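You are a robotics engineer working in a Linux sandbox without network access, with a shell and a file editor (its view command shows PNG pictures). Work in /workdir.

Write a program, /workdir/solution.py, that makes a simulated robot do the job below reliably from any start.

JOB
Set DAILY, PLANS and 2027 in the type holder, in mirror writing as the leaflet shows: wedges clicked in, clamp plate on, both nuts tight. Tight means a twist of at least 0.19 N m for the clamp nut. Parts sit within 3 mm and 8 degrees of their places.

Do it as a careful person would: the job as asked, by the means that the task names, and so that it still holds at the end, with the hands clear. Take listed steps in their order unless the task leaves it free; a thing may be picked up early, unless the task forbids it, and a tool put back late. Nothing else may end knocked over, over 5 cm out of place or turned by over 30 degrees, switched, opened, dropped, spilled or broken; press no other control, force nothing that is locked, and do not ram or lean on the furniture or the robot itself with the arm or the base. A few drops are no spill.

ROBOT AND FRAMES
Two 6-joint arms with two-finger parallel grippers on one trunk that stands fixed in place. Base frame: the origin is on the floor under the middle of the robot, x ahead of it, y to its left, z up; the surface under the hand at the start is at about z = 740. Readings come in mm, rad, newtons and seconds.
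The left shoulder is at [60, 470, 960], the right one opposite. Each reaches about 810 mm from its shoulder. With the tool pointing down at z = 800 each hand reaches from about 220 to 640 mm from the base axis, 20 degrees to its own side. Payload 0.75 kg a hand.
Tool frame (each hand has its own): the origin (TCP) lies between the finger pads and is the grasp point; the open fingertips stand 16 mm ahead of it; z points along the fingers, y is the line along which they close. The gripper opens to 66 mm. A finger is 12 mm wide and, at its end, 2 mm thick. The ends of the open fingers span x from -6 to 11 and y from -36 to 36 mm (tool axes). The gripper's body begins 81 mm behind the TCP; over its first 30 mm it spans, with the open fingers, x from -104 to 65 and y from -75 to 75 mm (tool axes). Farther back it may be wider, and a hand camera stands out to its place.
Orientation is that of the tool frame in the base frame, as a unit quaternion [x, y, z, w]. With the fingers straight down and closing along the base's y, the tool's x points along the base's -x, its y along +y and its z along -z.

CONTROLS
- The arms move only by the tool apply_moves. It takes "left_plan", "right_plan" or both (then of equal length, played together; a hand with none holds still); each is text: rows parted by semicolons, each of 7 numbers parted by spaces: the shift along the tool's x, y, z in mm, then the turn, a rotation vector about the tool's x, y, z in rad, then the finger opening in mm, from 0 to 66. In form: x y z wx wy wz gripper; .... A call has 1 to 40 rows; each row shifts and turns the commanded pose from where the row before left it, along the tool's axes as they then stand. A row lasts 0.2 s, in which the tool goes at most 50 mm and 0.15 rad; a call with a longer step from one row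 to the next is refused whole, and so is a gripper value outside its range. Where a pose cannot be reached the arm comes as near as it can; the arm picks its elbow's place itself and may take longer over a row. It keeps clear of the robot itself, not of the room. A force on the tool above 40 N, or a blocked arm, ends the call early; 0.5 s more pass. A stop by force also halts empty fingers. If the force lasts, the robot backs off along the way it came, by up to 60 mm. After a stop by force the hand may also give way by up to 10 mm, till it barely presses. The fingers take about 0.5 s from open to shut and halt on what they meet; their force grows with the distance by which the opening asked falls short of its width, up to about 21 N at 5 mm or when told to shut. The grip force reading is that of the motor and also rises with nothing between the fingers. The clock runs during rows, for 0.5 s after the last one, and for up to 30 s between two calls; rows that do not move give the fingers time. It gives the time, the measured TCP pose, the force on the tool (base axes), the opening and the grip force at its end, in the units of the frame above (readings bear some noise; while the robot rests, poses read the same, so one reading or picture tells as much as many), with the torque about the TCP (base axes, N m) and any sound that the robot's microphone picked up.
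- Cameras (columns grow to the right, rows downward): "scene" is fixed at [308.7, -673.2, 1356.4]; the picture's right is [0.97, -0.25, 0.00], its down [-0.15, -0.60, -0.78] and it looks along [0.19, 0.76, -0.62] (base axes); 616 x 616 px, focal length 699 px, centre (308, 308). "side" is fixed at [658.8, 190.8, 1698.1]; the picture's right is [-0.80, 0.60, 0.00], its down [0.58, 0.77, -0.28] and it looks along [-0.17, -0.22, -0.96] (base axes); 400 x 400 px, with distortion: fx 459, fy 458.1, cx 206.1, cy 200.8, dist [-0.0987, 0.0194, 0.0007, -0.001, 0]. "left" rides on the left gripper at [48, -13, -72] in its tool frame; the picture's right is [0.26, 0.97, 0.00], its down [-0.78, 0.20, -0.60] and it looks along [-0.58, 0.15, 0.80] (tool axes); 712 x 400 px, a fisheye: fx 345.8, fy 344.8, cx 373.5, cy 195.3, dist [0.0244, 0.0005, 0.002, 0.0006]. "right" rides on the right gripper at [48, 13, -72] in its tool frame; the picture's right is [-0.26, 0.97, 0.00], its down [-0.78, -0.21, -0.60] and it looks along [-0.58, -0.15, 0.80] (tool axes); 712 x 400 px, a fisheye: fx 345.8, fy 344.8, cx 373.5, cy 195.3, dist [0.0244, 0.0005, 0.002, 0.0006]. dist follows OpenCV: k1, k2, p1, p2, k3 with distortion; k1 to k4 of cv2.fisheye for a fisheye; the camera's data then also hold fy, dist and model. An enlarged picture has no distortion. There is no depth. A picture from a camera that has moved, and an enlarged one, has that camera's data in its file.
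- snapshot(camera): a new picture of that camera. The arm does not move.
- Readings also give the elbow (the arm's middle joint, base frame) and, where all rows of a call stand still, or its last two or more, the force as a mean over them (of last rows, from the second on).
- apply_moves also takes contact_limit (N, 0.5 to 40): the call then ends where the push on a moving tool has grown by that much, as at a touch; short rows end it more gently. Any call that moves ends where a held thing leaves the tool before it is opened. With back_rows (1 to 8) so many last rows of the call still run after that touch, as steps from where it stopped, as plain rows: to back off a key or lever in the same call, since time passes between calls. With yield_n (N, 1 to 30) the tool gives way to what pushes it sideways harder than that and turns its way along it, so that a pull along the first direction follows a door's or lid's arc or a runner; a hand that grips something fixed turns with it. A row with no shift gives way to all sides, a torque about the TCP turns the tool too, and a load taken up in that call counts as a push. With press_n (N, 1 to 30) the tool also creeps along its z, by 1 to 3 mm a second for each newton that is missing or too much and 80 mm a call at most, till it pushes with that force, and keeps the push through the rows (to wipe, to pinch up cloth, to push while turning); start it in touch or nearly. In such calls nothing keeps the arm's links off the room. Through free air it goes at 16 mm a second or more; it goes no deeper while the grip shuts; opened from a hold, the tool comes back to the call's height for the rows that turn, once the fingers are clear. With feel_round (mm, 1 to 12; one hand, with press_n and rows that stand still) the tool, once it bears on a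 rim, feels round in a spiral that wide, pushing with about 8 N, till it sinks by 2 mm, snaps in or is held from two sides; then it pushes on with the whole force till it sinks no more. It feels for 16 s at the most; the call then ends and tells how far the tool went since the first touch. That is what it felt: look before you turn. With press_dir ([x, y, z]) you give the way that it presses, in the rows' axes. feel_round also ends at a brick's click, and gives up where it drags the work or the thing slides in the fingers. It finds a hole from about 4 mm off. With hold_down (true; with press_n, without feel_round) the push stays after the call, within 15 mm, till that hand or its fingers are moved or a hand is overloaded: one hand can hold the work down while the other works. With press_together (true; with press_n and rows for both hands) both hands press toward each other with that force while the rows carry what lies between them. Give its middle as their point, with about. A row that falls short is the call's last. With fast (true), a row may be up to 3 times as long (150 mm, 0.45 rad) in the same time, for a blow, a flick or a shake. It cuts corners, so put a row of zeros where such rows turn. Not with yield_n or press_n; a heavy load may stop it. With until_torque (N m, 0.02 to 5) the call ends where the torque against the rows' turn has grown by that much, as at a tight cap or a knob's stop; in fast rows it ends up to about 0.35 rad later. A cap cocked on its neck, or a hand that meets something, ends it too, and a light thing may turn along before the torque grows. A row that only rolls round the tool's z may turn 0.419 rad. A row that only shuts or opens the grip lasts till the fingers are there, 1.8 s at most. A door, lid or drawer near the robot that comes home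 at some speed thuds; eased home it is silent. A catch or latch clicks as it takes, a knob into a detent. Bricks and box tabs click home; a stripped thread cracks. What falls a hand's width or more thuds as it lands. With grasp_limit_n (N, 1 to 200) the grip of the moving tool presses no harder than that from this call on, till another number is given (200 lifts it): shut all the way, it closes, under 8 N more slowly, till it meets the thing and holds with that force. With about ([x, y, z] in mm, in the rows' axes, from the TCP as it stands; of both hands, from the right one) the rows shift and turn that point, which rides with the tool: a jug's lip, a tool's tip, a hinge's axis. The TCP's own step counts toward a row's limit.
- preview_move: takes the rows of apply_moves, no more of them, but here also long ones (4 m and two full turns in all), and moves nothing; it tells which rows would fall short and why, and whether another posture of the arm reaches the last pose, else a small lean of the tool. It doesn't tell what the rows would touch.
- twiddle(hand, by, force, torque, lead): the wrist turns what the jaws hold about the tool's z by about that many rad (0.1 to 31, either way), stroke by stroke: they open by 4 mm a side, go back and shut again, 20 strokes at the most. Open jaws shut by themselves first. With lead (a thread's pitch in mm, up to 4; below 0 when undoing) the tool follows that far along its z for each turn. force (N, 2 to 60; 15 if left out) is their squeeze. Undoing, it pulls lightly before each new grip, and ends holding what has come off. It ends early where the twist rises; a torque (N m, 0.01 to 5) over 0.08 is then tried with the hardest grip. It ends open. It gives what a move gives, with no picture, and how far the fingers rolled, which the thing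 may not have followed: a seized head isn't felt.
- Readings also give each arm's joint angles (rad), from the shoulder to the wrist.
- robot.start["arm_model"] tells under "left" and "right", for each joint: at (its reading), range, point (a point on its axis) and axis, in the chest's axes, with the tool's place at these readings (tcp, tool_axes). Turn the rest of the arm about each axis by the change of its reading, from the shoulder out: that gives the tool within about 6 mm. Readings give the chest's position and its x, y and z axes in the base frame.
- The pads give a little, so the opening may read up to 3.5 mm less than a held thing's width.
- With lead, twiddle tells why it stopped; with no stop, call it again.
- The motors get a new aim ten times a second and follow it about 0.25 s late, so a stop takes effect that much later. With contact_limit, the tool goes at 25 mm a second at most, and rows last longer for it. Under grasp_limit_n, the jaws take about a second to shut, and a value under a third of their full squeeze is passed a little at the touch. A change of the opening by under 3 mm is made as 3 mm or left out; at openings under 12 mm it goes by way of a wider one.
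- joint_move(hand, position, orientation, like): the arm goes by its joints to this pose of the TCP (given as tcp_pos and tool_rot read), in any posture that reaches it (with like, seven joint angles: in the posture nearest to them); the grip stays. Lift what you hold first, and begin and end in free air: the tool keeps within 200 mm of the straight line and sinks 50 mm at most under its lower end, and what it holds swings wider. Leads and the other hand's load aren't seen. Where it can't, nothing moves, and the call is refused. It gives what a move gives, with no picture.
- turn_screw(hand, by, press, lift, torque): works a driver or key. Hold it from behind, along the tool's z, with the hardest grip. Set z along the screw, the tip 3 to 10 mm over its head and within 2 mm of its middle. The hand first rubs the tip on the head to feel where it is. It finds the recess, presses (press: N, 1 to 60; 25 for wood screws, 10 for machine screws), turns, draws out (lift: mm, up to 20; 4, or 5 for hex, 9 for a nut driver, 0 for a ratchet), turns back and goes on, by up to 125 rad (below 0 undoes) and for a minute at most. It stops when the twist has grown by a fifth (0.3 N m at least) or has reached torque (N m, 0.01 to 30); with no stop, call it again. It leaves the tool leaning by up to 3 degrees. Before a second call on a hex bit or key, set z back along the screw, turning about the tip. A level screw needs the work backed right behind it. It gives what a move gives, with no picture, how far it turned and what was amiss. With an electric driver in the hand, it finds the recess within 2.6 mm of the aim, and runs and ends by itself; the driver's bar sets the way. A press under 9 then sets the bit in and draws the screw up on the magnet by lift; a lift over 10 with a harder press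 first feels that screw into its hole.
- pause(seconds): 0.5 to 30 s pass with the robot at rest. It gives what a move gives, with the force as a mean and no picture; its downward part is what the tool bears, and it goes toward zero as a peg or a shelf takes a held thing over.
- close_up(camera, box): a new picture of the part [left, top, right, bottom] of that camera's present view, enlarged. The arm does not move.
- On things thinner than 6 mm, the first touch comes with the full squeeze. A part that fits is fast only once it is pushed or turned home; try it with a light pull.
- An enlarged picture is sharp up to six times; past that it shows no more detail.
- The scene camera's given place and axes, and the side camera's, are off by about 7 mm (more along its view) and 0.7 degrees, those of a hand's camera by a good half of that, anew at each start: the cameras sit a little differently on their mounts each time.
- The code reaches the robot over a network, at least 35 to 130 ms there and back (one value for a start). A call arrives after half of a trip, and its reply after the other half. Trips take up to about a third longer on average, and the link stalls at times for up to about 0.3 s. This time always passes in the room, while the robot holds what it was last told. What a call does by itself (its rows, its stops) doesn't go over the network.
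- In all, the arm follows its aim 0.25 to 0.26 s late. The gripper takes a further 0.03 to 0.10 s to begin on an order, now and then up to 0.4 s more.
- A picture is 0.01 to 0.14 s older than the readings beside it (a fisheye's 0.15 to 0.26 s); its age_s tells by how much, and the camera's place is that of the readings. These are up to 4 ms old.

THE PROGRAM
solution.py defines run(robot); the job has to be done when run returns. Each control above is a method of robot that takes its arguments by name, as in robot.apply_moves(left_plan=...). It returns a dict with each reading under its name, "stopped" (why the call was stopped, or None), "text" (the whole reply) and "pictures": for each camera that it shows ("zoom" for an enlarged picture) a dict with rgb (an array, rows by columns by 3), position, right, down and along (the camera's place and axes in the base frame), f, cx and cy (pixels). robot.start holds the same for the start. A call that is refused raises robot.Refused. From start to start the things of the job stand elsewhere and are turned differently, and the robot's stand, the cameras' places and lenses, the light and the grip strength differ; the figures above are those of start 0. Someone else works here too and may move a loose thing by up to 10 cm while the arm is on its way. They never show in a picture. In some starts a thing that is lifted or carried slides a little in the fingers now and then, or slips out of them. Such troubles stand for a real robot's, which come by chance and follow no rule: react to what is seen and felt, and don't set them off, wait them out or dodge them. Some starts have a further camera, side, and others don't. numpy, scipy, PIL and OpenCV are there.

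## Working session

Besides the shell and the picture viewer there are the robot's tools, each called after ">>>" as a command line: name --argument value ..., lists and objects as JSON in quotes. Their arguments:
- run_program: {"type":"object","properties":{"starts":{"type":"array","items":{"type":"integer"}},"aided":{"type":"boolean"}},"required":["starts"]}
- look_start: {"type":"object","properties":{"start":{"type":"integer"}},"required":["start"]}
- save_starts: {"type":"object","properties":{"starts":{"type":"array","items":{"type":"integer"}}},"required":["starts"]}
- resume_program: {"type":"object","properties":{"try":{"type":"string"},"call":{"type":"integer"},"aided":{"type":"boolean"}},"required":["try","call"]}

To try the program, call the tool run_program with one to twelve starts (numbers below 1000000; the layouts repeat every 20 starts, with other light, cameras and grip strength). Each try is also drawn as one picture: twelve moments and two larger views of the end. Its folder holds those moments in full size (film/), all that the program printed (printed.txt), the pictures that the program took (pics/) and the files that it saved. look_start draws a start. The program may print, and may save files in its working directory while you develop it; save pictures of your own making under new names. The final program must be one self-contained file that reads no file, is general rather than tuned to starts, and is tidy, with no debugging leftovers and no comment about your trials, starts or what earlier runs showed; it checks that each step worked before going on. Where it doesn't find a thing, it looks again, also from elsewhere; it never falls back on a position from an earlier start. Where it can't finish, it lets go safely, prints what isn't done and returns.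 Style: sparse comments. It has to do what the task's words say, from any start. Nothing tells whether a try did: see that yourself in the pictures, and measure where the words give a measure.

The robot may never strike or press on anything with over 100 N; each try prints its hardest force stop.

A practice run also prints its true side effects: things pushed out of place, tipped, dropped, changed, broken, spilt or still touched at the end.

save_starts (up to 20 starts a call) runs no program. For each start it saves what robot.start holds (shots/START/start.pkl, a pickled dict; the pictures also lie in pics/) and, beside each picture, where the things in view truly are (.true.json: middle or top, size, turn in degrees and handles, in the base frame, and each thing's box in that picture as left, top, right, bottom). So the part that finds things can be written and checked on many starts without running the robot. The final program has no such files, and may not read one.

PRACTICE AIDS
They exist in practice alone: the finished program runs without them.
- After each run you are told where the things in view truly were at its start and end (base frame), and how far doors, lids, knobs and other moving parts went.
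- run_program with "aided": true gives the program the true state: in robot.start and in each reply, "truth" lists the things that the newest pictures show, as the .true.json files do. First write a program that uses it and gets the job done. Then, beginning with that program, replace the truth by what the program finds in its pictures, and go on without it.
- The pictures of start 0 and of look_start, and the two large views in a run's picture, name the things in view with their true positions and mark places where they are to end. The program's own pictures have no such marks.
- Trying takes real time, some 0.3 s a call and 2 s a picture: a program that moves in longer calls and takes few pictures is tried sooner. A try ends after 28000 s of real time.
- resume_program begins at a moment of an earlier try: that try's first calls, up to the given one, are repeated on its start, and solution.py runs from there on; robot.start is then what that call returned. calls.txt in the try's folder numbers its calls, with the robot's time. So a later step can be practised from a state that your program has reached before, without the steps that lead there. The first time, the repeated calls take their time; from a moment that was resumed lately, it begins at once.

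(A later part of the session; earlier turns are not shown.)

```bash
cd /workdir; for d in runs/029_start*; do echo $d; grep -h "LAD" $d/log.txt | cut -c1-260; grep -h ">>" $d/log.txt | cut -c1-200 | head; done
```

```text
runs/029_start0
 188 LAD turned 40.56
 197 LAD -44 q-0.06 z36.3 | 0.00 M-0.05 L3 g21.6 | 0.08 M0.24 L11 g21.6 | 0.17 M0.30 L12 g22.1 | 0.26 M0.26 L9 g22.6
 212 LAD -44 q-0.06 z37.5 | 0.00 M-0.02 L-4 g21.8 | 0.08 M0.21 L9 g21.6 | 0.17 M0.27 L12 g21.8 | 0.25 M0.34 L16 g22.4
 224 LAD -44 q-0.06 z35.2 | 0.00 M-0.06 L-7 g21.8 | 0.07 M0.21 L10 g21.6 | 0.16 M0.29 L9 g21.8 | 0.25 M0.28 L17 g22.4
 238 LAD -44 q-0.05 z36.4 | 0.00 M-0.01 L-2 g21.6 | 0.08 M0.11 L10 g21.3 | 0.16 M0.37 L18 g21.6 | 0.26 M0.32 L12 g22.1 | 0.35 M0.26 L13 g22.6
 253 LAD -44 q-0.06 z36.9 | 0.00 M-0.04 L1 g22.1 | 0.09 M0.02 L5 g21.6 | 0.17 M0.29 L10 g21.6 | 0.26 M0.25 L9 g22.1 | 0.35 M0.27 L13 g22.6
 299 LAD turned 41.10
 308 LAD -44 q0.10 z35.7 | 0.00 M-0.05 L2 g21.6 | 0.07 M0.30 L19 g21.6 | 0.17 M0.32 L16 g22.1 | 0.26 M0.26 L12 g22.6
 321 LAD -44 q0.08 z37.0 | 0.00 M0.00 L-3 g21.6 | 0.08 M0.15 L7 g21.6 | 0.16 M0.37 L18 g21.8 | 0.25 M0.32 L16 g22.6
 336 LAD -44 q0.07 z37.7 | -0.00 M-0.02 L-3 g21.8 | 0.08 M0.20 L10 g21.6 | 0.16 M0.35 L16 g21.8 | 0.26 M0.17 L8 g22.6
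 353 LAD -44 q0.08 z36.8 | -0.00 M-0.04 L-3 g21.8 | 0.08 M0.18 L5 g21.6 | 0.17 M0.29 L10 g21.8 | 0.26 M0.26 L11 g22.4
 365 LAD -44 q0.08 z35.2 | -0.00 M-0.04 L-3 g21.8 | 0.07 M0.24 L12 g21.6 | 0.16 M0.33 L16 g21.8 | 0.25 M0.32 L14 g22.4
 492 LAD turned 39.31
 505 LAD 44 q-0.14 z35.6 | -0.00 M-0.06 L-2 g21.6 | 0.08 M0.26 L11 g21.6 | 0.16 M0.32 L14 g21.6 | 0.26 M0.26 L8 g22.4
 519 LAD 44 q-0.15 z36.2 | 0.00 M-0.05 L-3 g22.1 | 0.08 M0.05 L6 g21.6 | 0.17 M0.25 L6 g21.6 | 0.25 M0.33 L14 g22.1 | 0.35 M0.22 L8 g22.6
 529 LAD 44 q-0.15 z37.2 | 0.00 M-0.07 L-3 g22.4
 543 LAD 44 q-0.14 z36.7 | 0.00 M-0.02 L-1 g22.1 | 0.08 M0.01 L8 g21.6 | 0.16 M0.26 L15 g21.6 | 0.26 M0.25 L14 g22.1 | 0.35 M0.27 L7 g22.6
 552 LAD 44 q-0.15 z36.1 | 0.00 M0.00 L-1 g22.4
 566 LAD -44 q0.08 z36.2 | 0.00 M-0.05 L-2 g22.1 | 0.08 M0.02 L6 g21.6 | 0.16 M0.37 L18 g21.6 | 0.25 M0.38 L17 g22.1 | 0.34 M0.30 L13 g22.6
 579 LAD -44 q0.09 z36.9 | 0.00 M-0.11 L-5 g22.1 | 0.08 M0.05 L7 g21.6 | 0.16 M0.33 L11 g21.6 | 0.25 M0.29 L11 g22.1 | 0.34 M0.24 L10 g22.6
 174   >> apply_moves stopped in row 11 (right hand): the torque grew by the amount asked; the commanded pose is now the measured one stopped in row 11 (right hand): the torque grew by the amount aske
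 185   >> apply_moves stopped in row 3 (right hand): the torque grew by the amount asked; the commanded pose is now the measured one stopped in row 3 (right hand): the torque grew by the amount asked;
 296   >> apply_moves stopped in row 4 (right hand): the torque grew by the amount asked; the commanded pose is now the measured one stopped in row 4 (right hand): the torque grew by the amount asked;
 489   >> apply_moves stopped in row 7 (right hand): the torque grew by the amount asked; the commanded pose is now the measured one stopped in row 7 (right hand): the torque grew by the amount asked;
runs/029_start22
 167 LAD turned 38.51
 184 LAD -44 q-0.08 z36.2 | 0.00 M-0.12 L-5 g21.1 | 0.07 M0.34 L20 g21.5 | 0.15 M0.41 L23 g21.5 | 0.25 M0.37 L19 g21.8 | 0.34 M0.34 L13 g22.2 | 0.43 M0.17 L12 g22.2
 197 LAD -44 q-0.12 z35.3 | -0.00 M-0.08 L1 g21.8 | 0.08 M0.14 L6 g21.5 | 0.17 M0.46 L15 g21.5 | 0.25 M0.50 L18 g21.5
 207 LAD -44 q0.08 z36.7 | -0.00 M0.12 L-2 g21.5 | 0.08 M0.52 L13 g21.8
 219 LAD -44 q0.11 z34.1 | -0.00 M0.05 L-1 g21.5 | 0.07 M0.49 L23 g21.8 | 0.16 M0.39 L15 g22.2 | 0.25 M0.43 L18 g22.6
 233 LAD -44 q0.12 z35.6 | 0.00 M0.05 L-2 g21.5 | 0.07 M0.43 L20 g21.8 | 0.16 M0.41 L14 g22.2 | 0.26 M0.36 L12 g22.6
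 367 LAD turned 38.63
 381 LAD 44 q-0.00 z35.2 | 0.00 M-0.02 L-5 g21.5 | 0.06 M0.33 L22 g21.5 | 0.16 M0.42 L16 g21.5 | 0.25 M0.42 L15 g21.8 | 0.34 M0.38 L14 g22.2 | 0.43 M0.33 L12 g22.6
 391 LAD 44 q-0.05 z35.8 | 0.00 M-0.06 L-2 g22.6
 400 LAD 44 q-0.04 z37.5 | 0.00 M0.08 L2 g22.6
 409 LAD 44 q-0.04 z35.3 | 0.00 M-0.03 L-0 g22.6
 421 LAD 44 q-0.03 z38.0 | -0.00 M-0.07 L2 g22.6
 434 LAD -44 q0.12 z33.7 | 0.00 M-0.01 L1 g21.1 | 0.07 M0.53 L20 g21.5
 444 LAD -44 q0.15 z33.2 | -0.00 M-0.03 L-1 g21.5 | 0.07 M0.54 L20 g21.5
 164   >> apply_moves stopped in row 3 (right hand): the torque grew by the amount asked; the commanded pose is now the measured one stopped in row 3 (right hand): the torque grew by the amount asked;
 364   >> apply_moves stopped in row 3 (right hand): the torque grew by the amount asked; the commanded pose is now the measured one stopped in row 3 (right hand): the torque grew by the amount asked;
runs/029_start29
 150 LAD turned 38.58
 161 LAD -44 q-0.07 z36.7 | 0.00 M-0.12 L1 g21.6 | 0.08 M0.31 L12 g21.6 | 0.16 M0.36 L16 g21.6 | 0.26 M0.31 L12 g22.3 | 0.35 M0.23 L14 g22.7
 175 LAD -44 q-0.09 z36.5 | -0.00 M-0.10 L-2 g22.0 | 0.08 M0.02 L5 g21.6 | 0.16 M0.32 L13 g21.6 | 0.25 M0.32 L14 g22.0 | 0.34 M0.27 L15 g22.3 | 0.43 M0.23 L15 g22.7
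 189 LAD -44 q-0.10 z34.1 | -0.00 M-0.07 L-4 g22.0 | 0.08 M0.14 L5 g21.2 | 0.17 M0.17 L8 g21.2 | 0.26 M0.15 L11 g21.2 | 0.35 M0.19 L8 g21.2 | 0.44 M0.23 L11 g21.2
 202 LAD -44 q-0.48 z36.6 | 0.00 M-0.03 L-0 g21.2 | 0.08 M0.36 L13 g21.6 | 0.16 M0.39 L16 g22.0 | 0.25 M0.33 L17 g22.7
 215 LAD -44 q-0.50 z36.6 | 0.00 M-0.04 L-3 g21.6 | 0.08 M0.32 L11 g21.2 | 0.16 M0.39 L17 g22.0 | 0.25 M0.37 L14 g22.3 | 0.34 M0.29 L17 g22.7
 322 LAD turned 40.51
 332 LAD 44 q-0.07 z37.0 | -0.00 M0.09 L7 g21.2 | 0.08 M0.34 L15 g21.6 | 0.17 M0.39 L16 g22.0 | 0.26 M0.33 L13 g22.3 | 0.36 M0.22 L7 g22.7
 347 LAD 44 q-0.10 z37.4 | -0.00 M-0.03 L-0 g21.6 | 0.09 M0.14 L4 g21.2 | 0.16 M0.26 L17 g21.2 | 0.26 M0.32 L11 g22.0 | 0.35 M0.26 L9 g22.3 | 0.44 M0.21 L8 g22.3
 360 LAD 44 q-0.09 z37.4 | 0.00 M-0.01 L4 g22.0 | 0.09 M0.12 L5 g21.2 | 0.17 M0.37 L14 g21.6 | 0.26 M0.36 L12 g22.3 | 0.36 M0.25 L9 g22.7
 374 LAD 44 q-0.10 z36.2 | 0.00 M-0.06 L-0 g22.0 | 0.09 M0.01 L1 g21.2 | 0.16 M0.34 L17 g21.2 | 0.25 M0.34 L22 g22.0 | 0.35 M0.34 L14 g22.3 | 0.44 M0.30 L12 g22.7
 389 LAD 44 q-0.08 z34.9 | -0.00 M-0.02 L3 g22.0 | 0.10 M0.03 L-3 g21.2 | 0.17 M0.32 L10 g21.2 | 0.26 M0.35 L16 g22.0 | 0.35 M0.38 L17 g22.3 | 0.44 M0.33 L11 g22.7
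 405 LAD -44 q-0.47 z36.7 | -0.00 M-0.05 L4 g21.6 | 0.08 M0.34 L14 g21.6 | 0.17 M0.37 L16 g22.0 | 0.26 M0.34 L17 g22.3 | 0.35 M0.23 L11 g22.7
 418 LAD -44 q-0.51 z37.0 | 0.00 M-0.09 L-0 g22.0 | 0.08 M0.23 L8 g21.2 | 0.16 M0.44 L19 g21.6 | 0.25 M0.35 L15 g22.3 | 0.34 M0.26 L17 g22.7
 147   >> apply_moves stopped in row 3 (right hand): the torque grew by the amount asked; the commanded pose is now the measured one stopped in row 3 (right hand): the torque grew by the amount asked;
 308   >> apply_moves stopped in row 11 (right hand): the torque grew by the amount asked; the commanded pose is now the measured one stopped in row 11 (right hand): the torque grew by the amount aske
 319   >> apply_moves stopped in row 3 (right hand): the torque grew by the amount asked; the commanded pose is now the measured one stopped in row 3 (right hand): the torque grew by the amount asked;
runs/029_start37
 163 LAD turned 38.51
 175 LAD 44 q-0.14 z36.1 | -0.00 M-0.04 L-1 g21.5 | 0.07 M0.32 L14 g21.2 | 0.16 M0.40 L22 g21.5 | 0.25 M0.49 L18 g21.5 | 0.34 M0.39 L17 g22.0 | 0.44 M0.38 L13 g22.5
 186 LAD 44 q-0.15 z37.0 | -0.00 M-0.02 L-0 g22.5
 196 LAD 44 q-0.15 z38.2 | -0.00 M0.01 L1 g22.5
 207 LAD 44 q-0.15 z36.4 | 0.00 M0.03 L-2 g22.5
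 218 LAD 44 q-0.15 z35.5 | -0.00 M-0.01 L-2 g22.5
 326 LAD turned 38.43
 336 LAD -44 q-0.11 z35.4 | -0.00 M-0.02 L-0 g21.2 | 0.08 M0.34 L10 g21.5 | 0.16 M0.45 L18 g21.5 | 0.26 M0.41 L12 g22.0 | 0.34 M0.41 L16 g22.5
 350 LAD -44 q-0.13 z35.5 | -0.00 M0.01 L-1 g22.0 | 0.09 M-0.02 L3 g21.5 | 0.17 M0.36 L8 g21.2 | 0.25 M0.52 L21 g21.5
 360 LAD -44 q0.08 z37.2 | 0.00 M0.03 L-3 g21.2 | 0.06 M0.53 L23 g21.5
 373 LAD -44 q0.10 z35.0 | 0.00 M0.04 L1 g21.5 | 0.07 M0.39 L21 g21.8 | 0.16 M0.40 L18 g22.2 | 0.25 M0.33 L18 g22.8
 386 LAD -44 q0.09 z33.6 | 0.00 M0.05 L-2 g21.2 | 0.07 M0.43 L17 g21.5 | 0.16 M0.46 L18 g22.0 | 0.25 M0.38 L17 g22.2 | 0.35 M0.34 L13 g22.5
 397 LAD 44 q-0.15 z35.5 | 0.00 M0.08 L-1 g22.5
 406 LAD 44 q-0.16 z36.7 | 0.00 M-0.06 L-0 g22.5
 160   >> apply_moves stopped in row 3 (right hand): the torque grew by the amount asked; the commanded pose is now the measured one stopped in row 3 (right hand): the torque grew by the amount asked;
 323   >> apply_moves stopped in row 3 (right hand): the torque grew by the amount asked; the commanded pose is now the measured one stopped in row 3 (right hand): the torque grew by the amount asked;
```

```bash
cd /workdir; wc -l src/*.py; cat dev/e9.py
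```

```text
  120 src/a_geom.py
  326 src/b_vision.py
  260 src/c_arm.py
  685 src/d_job.py
 1391 total
def ladder(job, part, flats, strokes):
    arm = job.right; total = 0
    for k in range(strokes):
        start = wrap(flats - 0.04 + 0.15, np.pi / 4) - 0.15
        job.grip_nut(part, start); q0 = arm.q[5]; out = []
        for a in (0, 0.09, 0.09, 0.09, 0.09, 0.09):
            rows = ['0 0 0 0 0 %.5f 0' % x for x in [a / 4] * 4 + [0] * 4]
            arm.read(job.robot.apply_moves(right_plan='; '.join(rows))); arm.command = arm.command @ flat(0, 0, 0, a)
            out.append('%.2f M%.2f L%.0f g%.1f' % (arm.q[5] - q0, arm.torque, 1e3 * (arm.inverse(arm.command, arm.q) - arm.q)[5], arm.opening))
            if arm.reply['stopped'] or arm.opening > 22.3 or arm.torque > 0.5: break
        say('LAD %.0f q%.2f z%.1f |' % (part.xy[0], q0, apply(arm.tool, FINGERTIPS)[2]), ' | '.join(out))
        slipped = arm.opening > 22.1
        if not slipped: flats = yaw_of(inv(job.above_nut(part, 0)) @ arm.tool)
        arm.lift_off(34, 24)
    return flats
def _proceed(job):
    plate = job.placed('plate', 0) or job.set_plate()
    if not plate.landmark: job.check_plate(plate)
    done = []; arm = job.right
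    for stud in (STUDS if int(job.robot.start['left_tcp_pos'][0]) % 2 else STUDS[::-1]):
        nut = job.placed('nut', stud[0]) or job.start_nut(stud)
        job.approach(arm, shift(z=35) @ job.above_nut(nut, FIRST_ROLL), 34)
        flats = job.run_down(nut); say('LAD turned', float(nut.turned))
        done.append((nut, ladder(job, nut, flats, 5)))
    nut, flats = done[0]
    job.approach(arm, shift(z=35) @ job.above_nut(nut, 0), 34)
    ladder(job, nut, flats, 2)
    job.park(job.right)
def experiment(job):
    Job.proceed = _proceed
    Job.give_up = lambda s: print('gave up')
    job.work()
```

```bash
cd /workdir; cat src/a_geom.py src/c_arm.py
```

```text
"""Sets DAILY / PLANS / 2027 in the type holder, wedges the rows, fits the clamp plate and tightens its nuts.

Everything is measured in the holder's frame (mm): origin on the mat under its middle, x toward the far
row, y toward the closed end of the channels, z up. The hand cameras tell each arm where it truly is.
"""
import cv2
import numpy as np
from numpy.lib.stride_tricks import sliding_window_view
from scipy import ndimage as ndi
from scipy.linalg import block_diag
from scipy.optimize import least_squares
from scipy.spatial.transform import Rotation

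ROWS = ((45.0, 'DAILY'), (0.0, 'PLANS'), (-45.0, '2027'))
FLOOR, STOP, RAIL, BED, STUD_TOP = 12.0, 18.0, 20.0, 28.0, 41.0
CHANNEL, Y_END, Y_STOP = 13.2, 80.4, -43.6
HALF_SIZE = (68.6, 92.6)
STUDS = ((-44.0, -70.7), (44.0, -70.7))
TIP = 16.0
WORKSPACE = (470.0, 0.0, 749.0)

# Outlines of the mirrored type faces, in tenths of a millimetre.
GLYPHS = {
    'D': '-94 -81 93 -82 97 -76 97 -4 82 45 57 67 20 79 -28 77 -66 60 -84 41 -94 11 / -61 -36 -61 -3 -55 16 '
         '-41 30 -22 38 30 36 53 20 63 1 64 -38 60 -43 -55 -44',
    'A': '-94 -81 92 -24 97 -17 97 21 -78 79 -92 80 -95 47 -50 34 -44 22 -45 -26 -53 -33 -95 -47 / -14 -17 -10'
         ' 23 42 9 56 1 -8 -21',
    'I': '-93 -24 -83 -25 93 -24 97 -20 97 16 93 20 -92 20',
    'L': '-95 70 -92 -72 96 -70 95 -29 -58 -28 -61 -23 -61 71',
    'Y': '-95 -17 -18 -21 84 -79 95 -80 96 -42 33 -11 22 1 96 42 97 77 90 79 -19 17 -93 17',
    'P': '-94 -77 -58 -81 96 -79 95 26 82 58 70 71 53 77 18 79 -8 66 -31 25 -29 -23 -32 -35 -95 -38 / 2 -36 1 '
         '5 6 25 20 36 42 39 52 35 63 21 65 -32 58 -36',
    'N': '-94 -80 92 -82 97 -77 97 -35 -11 24 -38 42 92 44 97 48 97 77 -92 79 -95 38 -90 28 31 -36 38 -43 32 '
         '-46 -92 -46',
    'S': '-81 -58 -55 -79 -45 -80 -40 -75 -35 -42 -48 -36 -56 -27 -64 -6 -64 16 -53 39 -35 41 -17 22 -4 -38 10'
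         ' -61 29 -71 52 -72 76 -62 91 -40 97 -12 97 21 91 50 70 71 52 75 46 71 45 38 61 28 68 13 65 -20 56 '
         '-31 38 -30 27 -16 14 43 -4 72 -27 81 -51 81 -67 75 -86 53 -95 25 -91 -35',
    '2': '-94 -65 -68 -66 -48 -56 -19 -30 17 14 34 24 55 23 66 11 63 -15 40 -27 43 -62 52 -64 66 -59 89 -38 97'
         ' -15 97 17 90 41 67 61 24 61 4 50 -20 26 -29 10 -60 -16 -63 -13 -61 65 -93 65',
    '0': '-95 -13 -79 -46 -53 -61 -31 -66 36 -66 65 -57 85 -42 96 -17 95 22 75 49 46 60 -32 61 -72 47 -86 33 '
         '-95 12 / -64 5 -56 15 -41 21 15 24 51 19 65 8 68 -2 64 -13 51 -24 -10 -29 -45 -25 -55 -20 -63 -11',
    '7': '-94 -38 -63 -39 -30 -30 16 -7 53 20 61 21 64 16 64 -65 92 -69 97 -65 97 63 67 65 28 40 -33 10 -55 4 '
         '-92 1',
    'E': '-92 -78 96 -77 97 70 64 70 62 -35 25 -36 21 -32 20 62 8 65 -14 61 -14 -32 -18 -36 -56 -36 -61 -30 '
         '-60 76 -91 79 -95 75',
    'K': '-94 -80 95 -81 96 -41 25 -43 19 -37 97 33 97 68 89 70 52 39 23 7 10 5 -9 24 -21 27 -25 35 -58 55 -87'
         ' 80 -96 79 -96 38 -10 -22 -11 -28 -27 -41 -92 -41 -96 -48',
}


class Failed(Exception):
    pass


def rotm(v):
    return Rotation.from_rotvec(np.asarray(v, float)).as_matrix()


def rotv(R):
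    return Rotation.from_matrix(R).as_rotvec()


def pose(R, p):
    T = np.eye(4)
    T[:3, :3], T[:3, 3] = R, p
    return T


def shift(x=0.0, y=0.0, z=0.0):
    return pose(np.eye(3), [x, y, z])


def flat(x, y, z=0.0, yaw=0.0):
    return pose(rotm([0, 0, yaw]), [x, y, z])


def twist(d):
    return pose(rotm(d[3:]), d[:3])


def nudged(T, d):
    return pose(rotm(d[3:]) @ T[:3, :3], T[:3, 3] + d[:3])


def untwist(T):
    return np.r_[T[:3, 3], rotv(T[:3, :3])]


def inv(T):
    return pose(T[:3, :3].T, -T[:3, :3].T @ T[:3, 3])


def apply(T, X):
    return np.asarray(X, float) @ T[:3, :3].T + T[:3, 3]


def yaw_of(T):
    return np.arctan2(T[1, 0] - T[0, 1], T[0, 0] + T[1, 1])


def heading_of(tool):
    return yaw_of(tool * [1, -1, -1, 1])


def wrap(angle, period=2 * np.pi):
    return (angle + period / 2) % period - period / 2


def spread(*sigmas):
    return np.diag(np.square(np.array(sigmas, float)))


def leaning(heading, lean):
    """Tool axes for fingers that lean from straight down toward a heading (degrees), camera on the upper side."""
    down = np.diag([1.0, -1.0, -1.0])
    return rotm([0, 0, np.radians(heading)]) @ rotm([0, -np.radians(lean), 0]) @ down


def tips_at(point, R):
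    return pose(R, np.asarray(point, float) - TIP * R[:, 2])
JOINTS = [0, 1, 3, 4, 5, 6]
SUBSETS = [np.array([k >> j & 1 for j in range(6)], bool) for k in range(1, 64)]
SCATTER = np.array([1.5, 2.0, 4.0, 3.0, 3.0, 3.0]) * 1e-3
# How far a joint's command has to lead it when it rises and when it falls, and by how much that may vary.
LEADS = np.array([[6, -8, -3, 5, 2, 5], [-6, -38, -19, -1, -3, -5]]) * 1e-3
LEADS_VARY = np.array([7, 12, 11, 7, 9, 7]) * 1e-3
LEARNING = np.array([0.5, 0.6, 0.3, 0.25, 0.25, 0.2])
STIFFNESS = np.array([43, 265, 227, 10.4, 37, 10.4])
STRAIGHT_ELBOW = 0.197
LOCAL_ERROR = spread(1.5, 1.5, 1.5, 0.008, 0.008, 0.008)
MIDDLE = [173, 0, 573, 400]
FINGERTIPS = np.array([0, 0, TIP])


class Interrupted(Failed):
    pass


class Arm:
    """One arm: its kinematics, an estimate of where its hand truly is, and moves that allow for its friction."""

    def __init__(self, robot, side):
        self.robot, self.side, self.sign = robot, side, 1 if side == 'right' else -1
        model, chest = robot.start['arm_model'][side], np.array(robot.start['chest position'])
        self.at, self.limits = np.array(model['at'])[JOINTS], np.array(model['range'])[JOINTS]
        self.points, self.axes = np.array(model['point'])[JOINTS] + chest, np.array(model['axis'])[JOINTS]
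        self.axes /= np.linalg.norm(self.axes, axis=1, keepdims=True)
        self.home = pose(Rotation.from_matrix(np.transpose(model['tool_axes'])).as_matrix(), model['tcp'] + chest)
        self.snaps = 0
        self.read(robot.start)
        self.command, self.asked = self.chain(self.q), min(self.opening, 66)
        self.mount = inv(self.command) @ stated_pose(robot.start['pictures'][side])
        self.rising, self.falling, self.way = *LEADS, np.ones(6)
        # Joint offsets, the holder's place and yaw in the base frame, and a local error of the tool.
        self.state = np.r_[np.zeros(6), WORKSPACE, np.zeros(7)]
        self.cov = block_diag(spread(0.007, 0.006, 0.009, 0.05, 0.03, 0.04), spread(10, 10, 3.5, 0.03), LOCAL_ERROR)
        self.last_look = self.command
        self.part, self.held, self.calibrated = None, None, False

    def read(self, reply):
        self.reply, self.opening = reply, reply[self.side + '_opening']
        self.snaps += 'snap' in reply.get('text', '').partition('heard')[2]
        q = np.array(reply[self.side + '_joint angles'])[JOINTS]
        T, J = self.chain(q, True)
        self.q = q + J[:3].T @ np.linalg.solve(J[:3] @ J[:3].T + 1e3 * np.eye(3), reply[self.side + '_tcp_pos'] - T[:3, 3])

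    def chain(self, q, jacobian=False):
        T, axes, points = np.eye(4), [], []
        for axis, point, R in zip(self.axes, self.points, rotm(self.axes * (q - self.at)[:, None])):
            axes.append(T[:3, :3] @ axis)
            points.append(apply(T, point))
            T = T @ pose(R, point - R @ point)
        T = T @ self.home
        return (T, np.vstack([np.cross(axes, T[:3, 3] - points).T, np.transpose(axes)])) if jacobian else T

    def inverse(self, T, q):
        q, weight = np.array(q), np.array([1, 1, 1, 200, 200, 200.0])
        for _ in range(40):
            now, J = self.chain(q, True)
            error, J = weight * np.r_[T[:3, 3] - now[:3, 3], rotv(T[:3, :3] @ now[:3, :3].T)], J * weight[:, None]
            if np.abs(error).max() < 0.005:
                break
            step = np.linalg.solve(J.T @ J + 4 * np.eye(6), J.T @ error)
            q += step * min(1, 0.3 / np.abs(step).max())
            q[2] = max(q[2], STRAIGHT_ELBOW + 0.02)
        return q

    def tool_at(self, q, state=None):
        state = self.state if state is None else state
        return nudged(inv(flat(*state[6:10])) @ self.chain(q + state[:6]), state[10:])

    @property
    def tool(self):
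        return self.tool_at(self.q)

    def solve(self, goal, near=None):
        T, offsets = flat(*self.state[6:10]) @ nudged(goal, -self.state[10:]), self.state[:6]
        if near is not None:
            return self.inverse(T, near + offsets) - offsets
        x, y = (T[:3, 3] - 200 * T[:3, 2] - self.points[0])[:2]
        waist, roll = self.axes[0, 2] * (np.arctan2(y, x) + np.array([0, np.pi - heading_of(T)]))
        q = self.inverse(T, [waist, 0.6, 1.2, 0, 1.2, roll]) - offsets
        return np.r_[q[:5], wrap(q[5])]

    def room(self, goal):
        """How far the arm is from being stretched, from a joint's limit and from a straight wrist (rad)."""
        q = self.solve(goal)
        if np.abs(untwist(inv(goal) @ self.tool_at(q))).max() > 0.1:
            return -1.0
        limit = np.minimum(q - self.limits[:, 0], self.limits[:, 1] - q).min()
        return min(q[2] - STRAIGHT_ELBOW, 3 * limit + 0.25, q[4] + 0.2)

    def send(self, commands, **options):
        rows = []
        for T in commands:
            whole = untwist(inv(self.command) @ T)
            n = int(max(np.linalg.norm(whole[:3]) / 49, np.linalg.norm(whole[3:]) / 0.148)) + 1
            for k in range(n):
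                row = np.round(untwist(inv(self.command) @ T) / (n - k), 5)
                self.command = self.command @ twist(row)
                rows.append(' '.join('%.5f' % v for v in row) + ' %.1f' % self.asked)
        for k in range(0, len(rows), 40):
            self.read(self.robot.apply_moves(**{self.side + '_plan': '; '.join(rows[k:k + 40])}, **options))
            if self.reply['stopped'] or 'out of reach' in self.reply['text']:
                self.command = self.chain(self.at_ease())
                raise Interrupted(self.reply['stopped'] or 'a pose was out of reach')

    def load(self, q):
        """Sag and friction of the two joints at the shoulder grow with the hand's distance from it."""
        lever = np.linalg.norm((self.chain(q)[:3, 3] - self.points[0])[:2]) / 600
        return np.array([lever, lever, 1, 1, 1, 1])

    def at_ease(self):
        return self.q + (self.rising + self.falling) / 2 * self.load(self.q)

    def anchor(self):
        """Makes the commanded pose known exactly, by one absolute move on the spot."""
        q = self.at_ease()
        self.command = self.chain(q)
        orientation = Rotation.from_matrix(self.command[:3, :3]).as_quat()
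        self.read(self.robot.joint_move(hand=self.side, position=self.command[:3, 3].tolist(),
                                        orientation=orientation.tolist(), like=np.insert(q, 2, 0).tolist()))

    def follow(self, path, still=0, push=None):
        """Plays joint angles as rows. Against something, push gives the joints' further leads at the end;
        in free air, what is left of the error corrects the usual leads."""
        if (np.abs(path - self.limits.mean(1)) > np.ptp(self.limits, axis=1) / 2).any():
            raise Failed('a pose is out of reach')
        band = (self.rising - self.falling) / 4
        lead = (self.inverse(self.command, self.q) - self.q) / self.load(self.q)
        lead = np.clip(lead, self.falling + band, self.rising - band)
        commands, before, moved = [], self.q, np.zeros(6, bool)
        for k, q in enumerate(path, 1):
            moving = np.abs(q - before) > 2e-5
            self.way = np.where(moving, np.sign(q - before), self.way)
            lead = np.where(moving, np.where(self.way > 0, self.rising, self.falling), lead)
            commands.append(self.chain(q + lead * self.load(q) + (0 if push is None else push * k / len(path))))
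            before, moved = q, moved | moving
        self.send(commands + commands[-1:] * still)
        if push is None:
            change = moved * np.clip(LEARNING * (path[-1] - self.q), -0.008, 0.008)
            leads = [self.rising + change * (self.way > 0), self.falling + change * (self.way < 0)]
            rising, falling = np.clip(leads, LEADS - LEADS_VARY, LEADS + LEADS_VARY)
            crossed = np.maximum(falling + 0.003 - rising, 0)
            self.rising, self.falling = rising + crossed * (self.way < 0), falling - crossed * (self.way > 0)

    def line(self, q, goal, pace):
        """Joint angles that take the TCP along a straight line while the wrist's joints turn evenly."""
        start, change = self.tool_at(q)[:3, 3], self.solve(goal) - q
        way = goal[:3, 3] - start
        n = int(max(np.linalg.norm(way) / pace, np.abs(change).max() / 0.1)) + 3
        shares = [s * s * (3 - 2 * s) for s in np.arange(1, n + 1) / n]
        return [self.solve(pose(self.tool_at(q + s * change)[:3, :3], start + s * way), q + s * change) for s in shares]

    def go(self, *goals, pace=22.0):
        path = [self.q]
        for goal in goals:
            path += self.line(path[-1], goal, pace)
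        self.follow(path[1:], 1)

    def miss(self, goal, point, q=None):
        now = self.tool if q is None else self.tool_at(q)
        return np.r_[apply(goal, point) - apply(now, point), np.degrees(rotv(goal[:3, :3] @ now[:3, :3].T))]

    def leads_for(self, force, point):
        T, J = self.chain(self.q + self.state[:6], True)
        force = rotm([0, 0, self.state[9]]) @ force
        return J.T @ np.r_[force, np.cross(T[:3, :3] @ point, force)] / 1000 / STIFFNESS

    def step(self, goal, point, tolerance, force=None):
        """A short move by those joints that are worth moving; tolerance is in mm and degrees at the point.
        A move that is to touch something names the force (N) that the point adds."""
        exact = self.solve(goal, self.q)
        J = np.stack([self.miss(goal, point, exact + 1e-3 * e) for e in np.eye(6)], 1) * 1e3 / np.c_[tolerance]
        options = []
        for subset in SUBSETS:
            q = self.q.copy()
            q[subset] = exact[subset] - np.linalg.lstsq(J[:, subset], J[:, ~subset] @ (q - exact)[~subset], None)[0]
            scatter = subset * SCATTER * np.where((q - self.q) * self.way < 0, 1.6, 1)
            options.append((np.square(J @ (q - exact)).sum() + np.square(J * scatter).sum(), q))
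        change = min(options, key=lambda option: option[0])[1] - self.q
        n = int(np.clip(max(np.abs(change).max() / 0.016, np.linalg.norm(force or 0) / 4), 2, 7)) + 1
        self.follow([self.q + change * k / n for k in range(1, n + 1)], 0, force and self.leads_for(force, point))

    def settle(self, goal, point, tolerance, tries=5):
        for _ in range(tries):
            if (np.abs(self.miss(goal, point)) <= tolerance).all():
                break
            self.step(goal, point, tolerance)
        return np.abs(self.miss(goal, point) / tolerance).max()

    def grip(self, opening):
        self.asked = opening
        self.send([self.command] * 2)

    def roll(self, angle, pace, opening=None, **options):
        """Rolls the hand about its own axis, after any change of the grip. Returns why the call was stopped, if it was."""
        n, changing = int(abs(angle) / pace) + 1, opening not in (None, self.asked)
        self.asked = opening or self.asked
        rows = ['0 0 0 0 0 %.5f %.1f' % (a, self.asked) for a in [0] * 2 * changing + [angle / n] * n]
        self.read(self.robot.apply_moves(**{self.side + '_plan': '; '.join(rows)}, **options))
        self.command = self.chain(self.at_ease()) if self.reply['stopped'] else self.command @ flat(0, 0, 0, angle)
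        return self.reply['stopped'] or ''

    def lift_off(self, opening, rise):
        self.asked = opening
        self.send([self.chain(self.at_ease())] * 2)
        self.go(shift(z=rise) @ self.tool, pace=6)
        self.anchor()

    def lean_on(self, force):
        """Adds a force (N) at the fingertips to the command, against something that is fixed."""
        self.send([self.chain(self.inverse(self.command, self.q) + self.leads_for(force, FINGERTIPS))])

    @property
    def torque(self):
        """What the wrist's motor puts into a roll, its own friction included (N m)."""
        return -self.chain(self.q)[:3, 2] @ self.reply[self.side + '_moment']

    def look(self, box=None):
        reply = self.robot.close_up(camera=self.side, box=box) if box else self.robot.snapshot(camera=self.side)
        picture, now = reply['pictures']['zoom' if box else self.side], self.chain(self.q)
        moved = untwist(inv(self.last_look) @ now)
        kept = np.exp(-0.03 - np.linalg.norm(moved[:3]) / 150 - np.linalg.norm(moved[3:]) / 0.6)
        scale = np.r_[np.ones(10), np.full(6, kept)]
        self.state, self.cov, self.last_look = self.state * scale, self.cov * np.outer(scale, scale), now
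        self.cov[6:, 6:] += block_diag(spread(0.3, 0.3, 0, 0.002), (1 - kept ** 2) * LOCAL_ERROR)
        view = View(picture, self.tool @ self.mount)
        view.cover_fingers(self.tool, self.opening)
        return view

    def register(self, view, outlines):
        """Corrects the estimate of the hand's pose by outlines of known place; False if they don't fit the view."""
        steps = np.diag(np.sqrt(np.diag(self.cov))) * 0.01
        J = np.stack([untwist(self.tool @ inv(self.tool_at(self.q, self.state + s))) / s.sum() for s in steps], 1)
        expected = J @ self.cov @ J.T
        per_mm = view.picture['f'] / view.camera[2, 3]
        searches = ((4, 0), (10, 0)) if np.trace(expected[:2, :2]) < 30 else ((10, 0), (18, 0), (18, -12), (18, 12))
        fits = [view.fit(outlines, shift(z=z), 4 * expected, int(per_mm * reach) + 2) for reach, z in searches]
        T, cov, count, share = max(fits, key=lambda fit: fit[2])
        if count < 25 or share < (0.3 if np.linalg.norm(apply(T, self.tool[:3, 3]) - self.tool[:3, 3]) < 2 else 0.4):
            return False
        gain = self.cov @ J.T @ np.linalg.inv(expected + 6 * cov + spread(0.15, 0.15, 0.3, 0.006, 0.006, 0.002))
        self.state = self.state + gain @ untwist(T)
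        self.cov = (np.eye(16) - gain @ J) @ self.cov
        view.camera = self.tool @ self.mount
        return True

    def calibrate(self, view):
        """Finds the camera's true place on the hand from the two fingertips against a bright ground."""
        self.mount = inv(self.chain(self.q)) @ stated_pose(view.picture)
        view.camera = self.tool @ self.mount
        tips = np.array([(6, side * (self.opening / 2 + 0.2), TIP) for side in (-1, 1)])
        found = [view.fingertip(self.tool @ shift(*tip), side) for side, tip in zip((-1, 1), tips)]
        fit = least_squares(lambda d: (view.pixels(tips - d, self.tool) - found).ravel(), np.zeros(3))
        if np.abs(fit.fun).max() > 5 or np.linalg.norm(fit.x) > 20:
            return False
        self.mount, self.calibrated = shift(*fit.x) @ self.mount, True
        view.camera = self.tool @ self.mount
        return True
```

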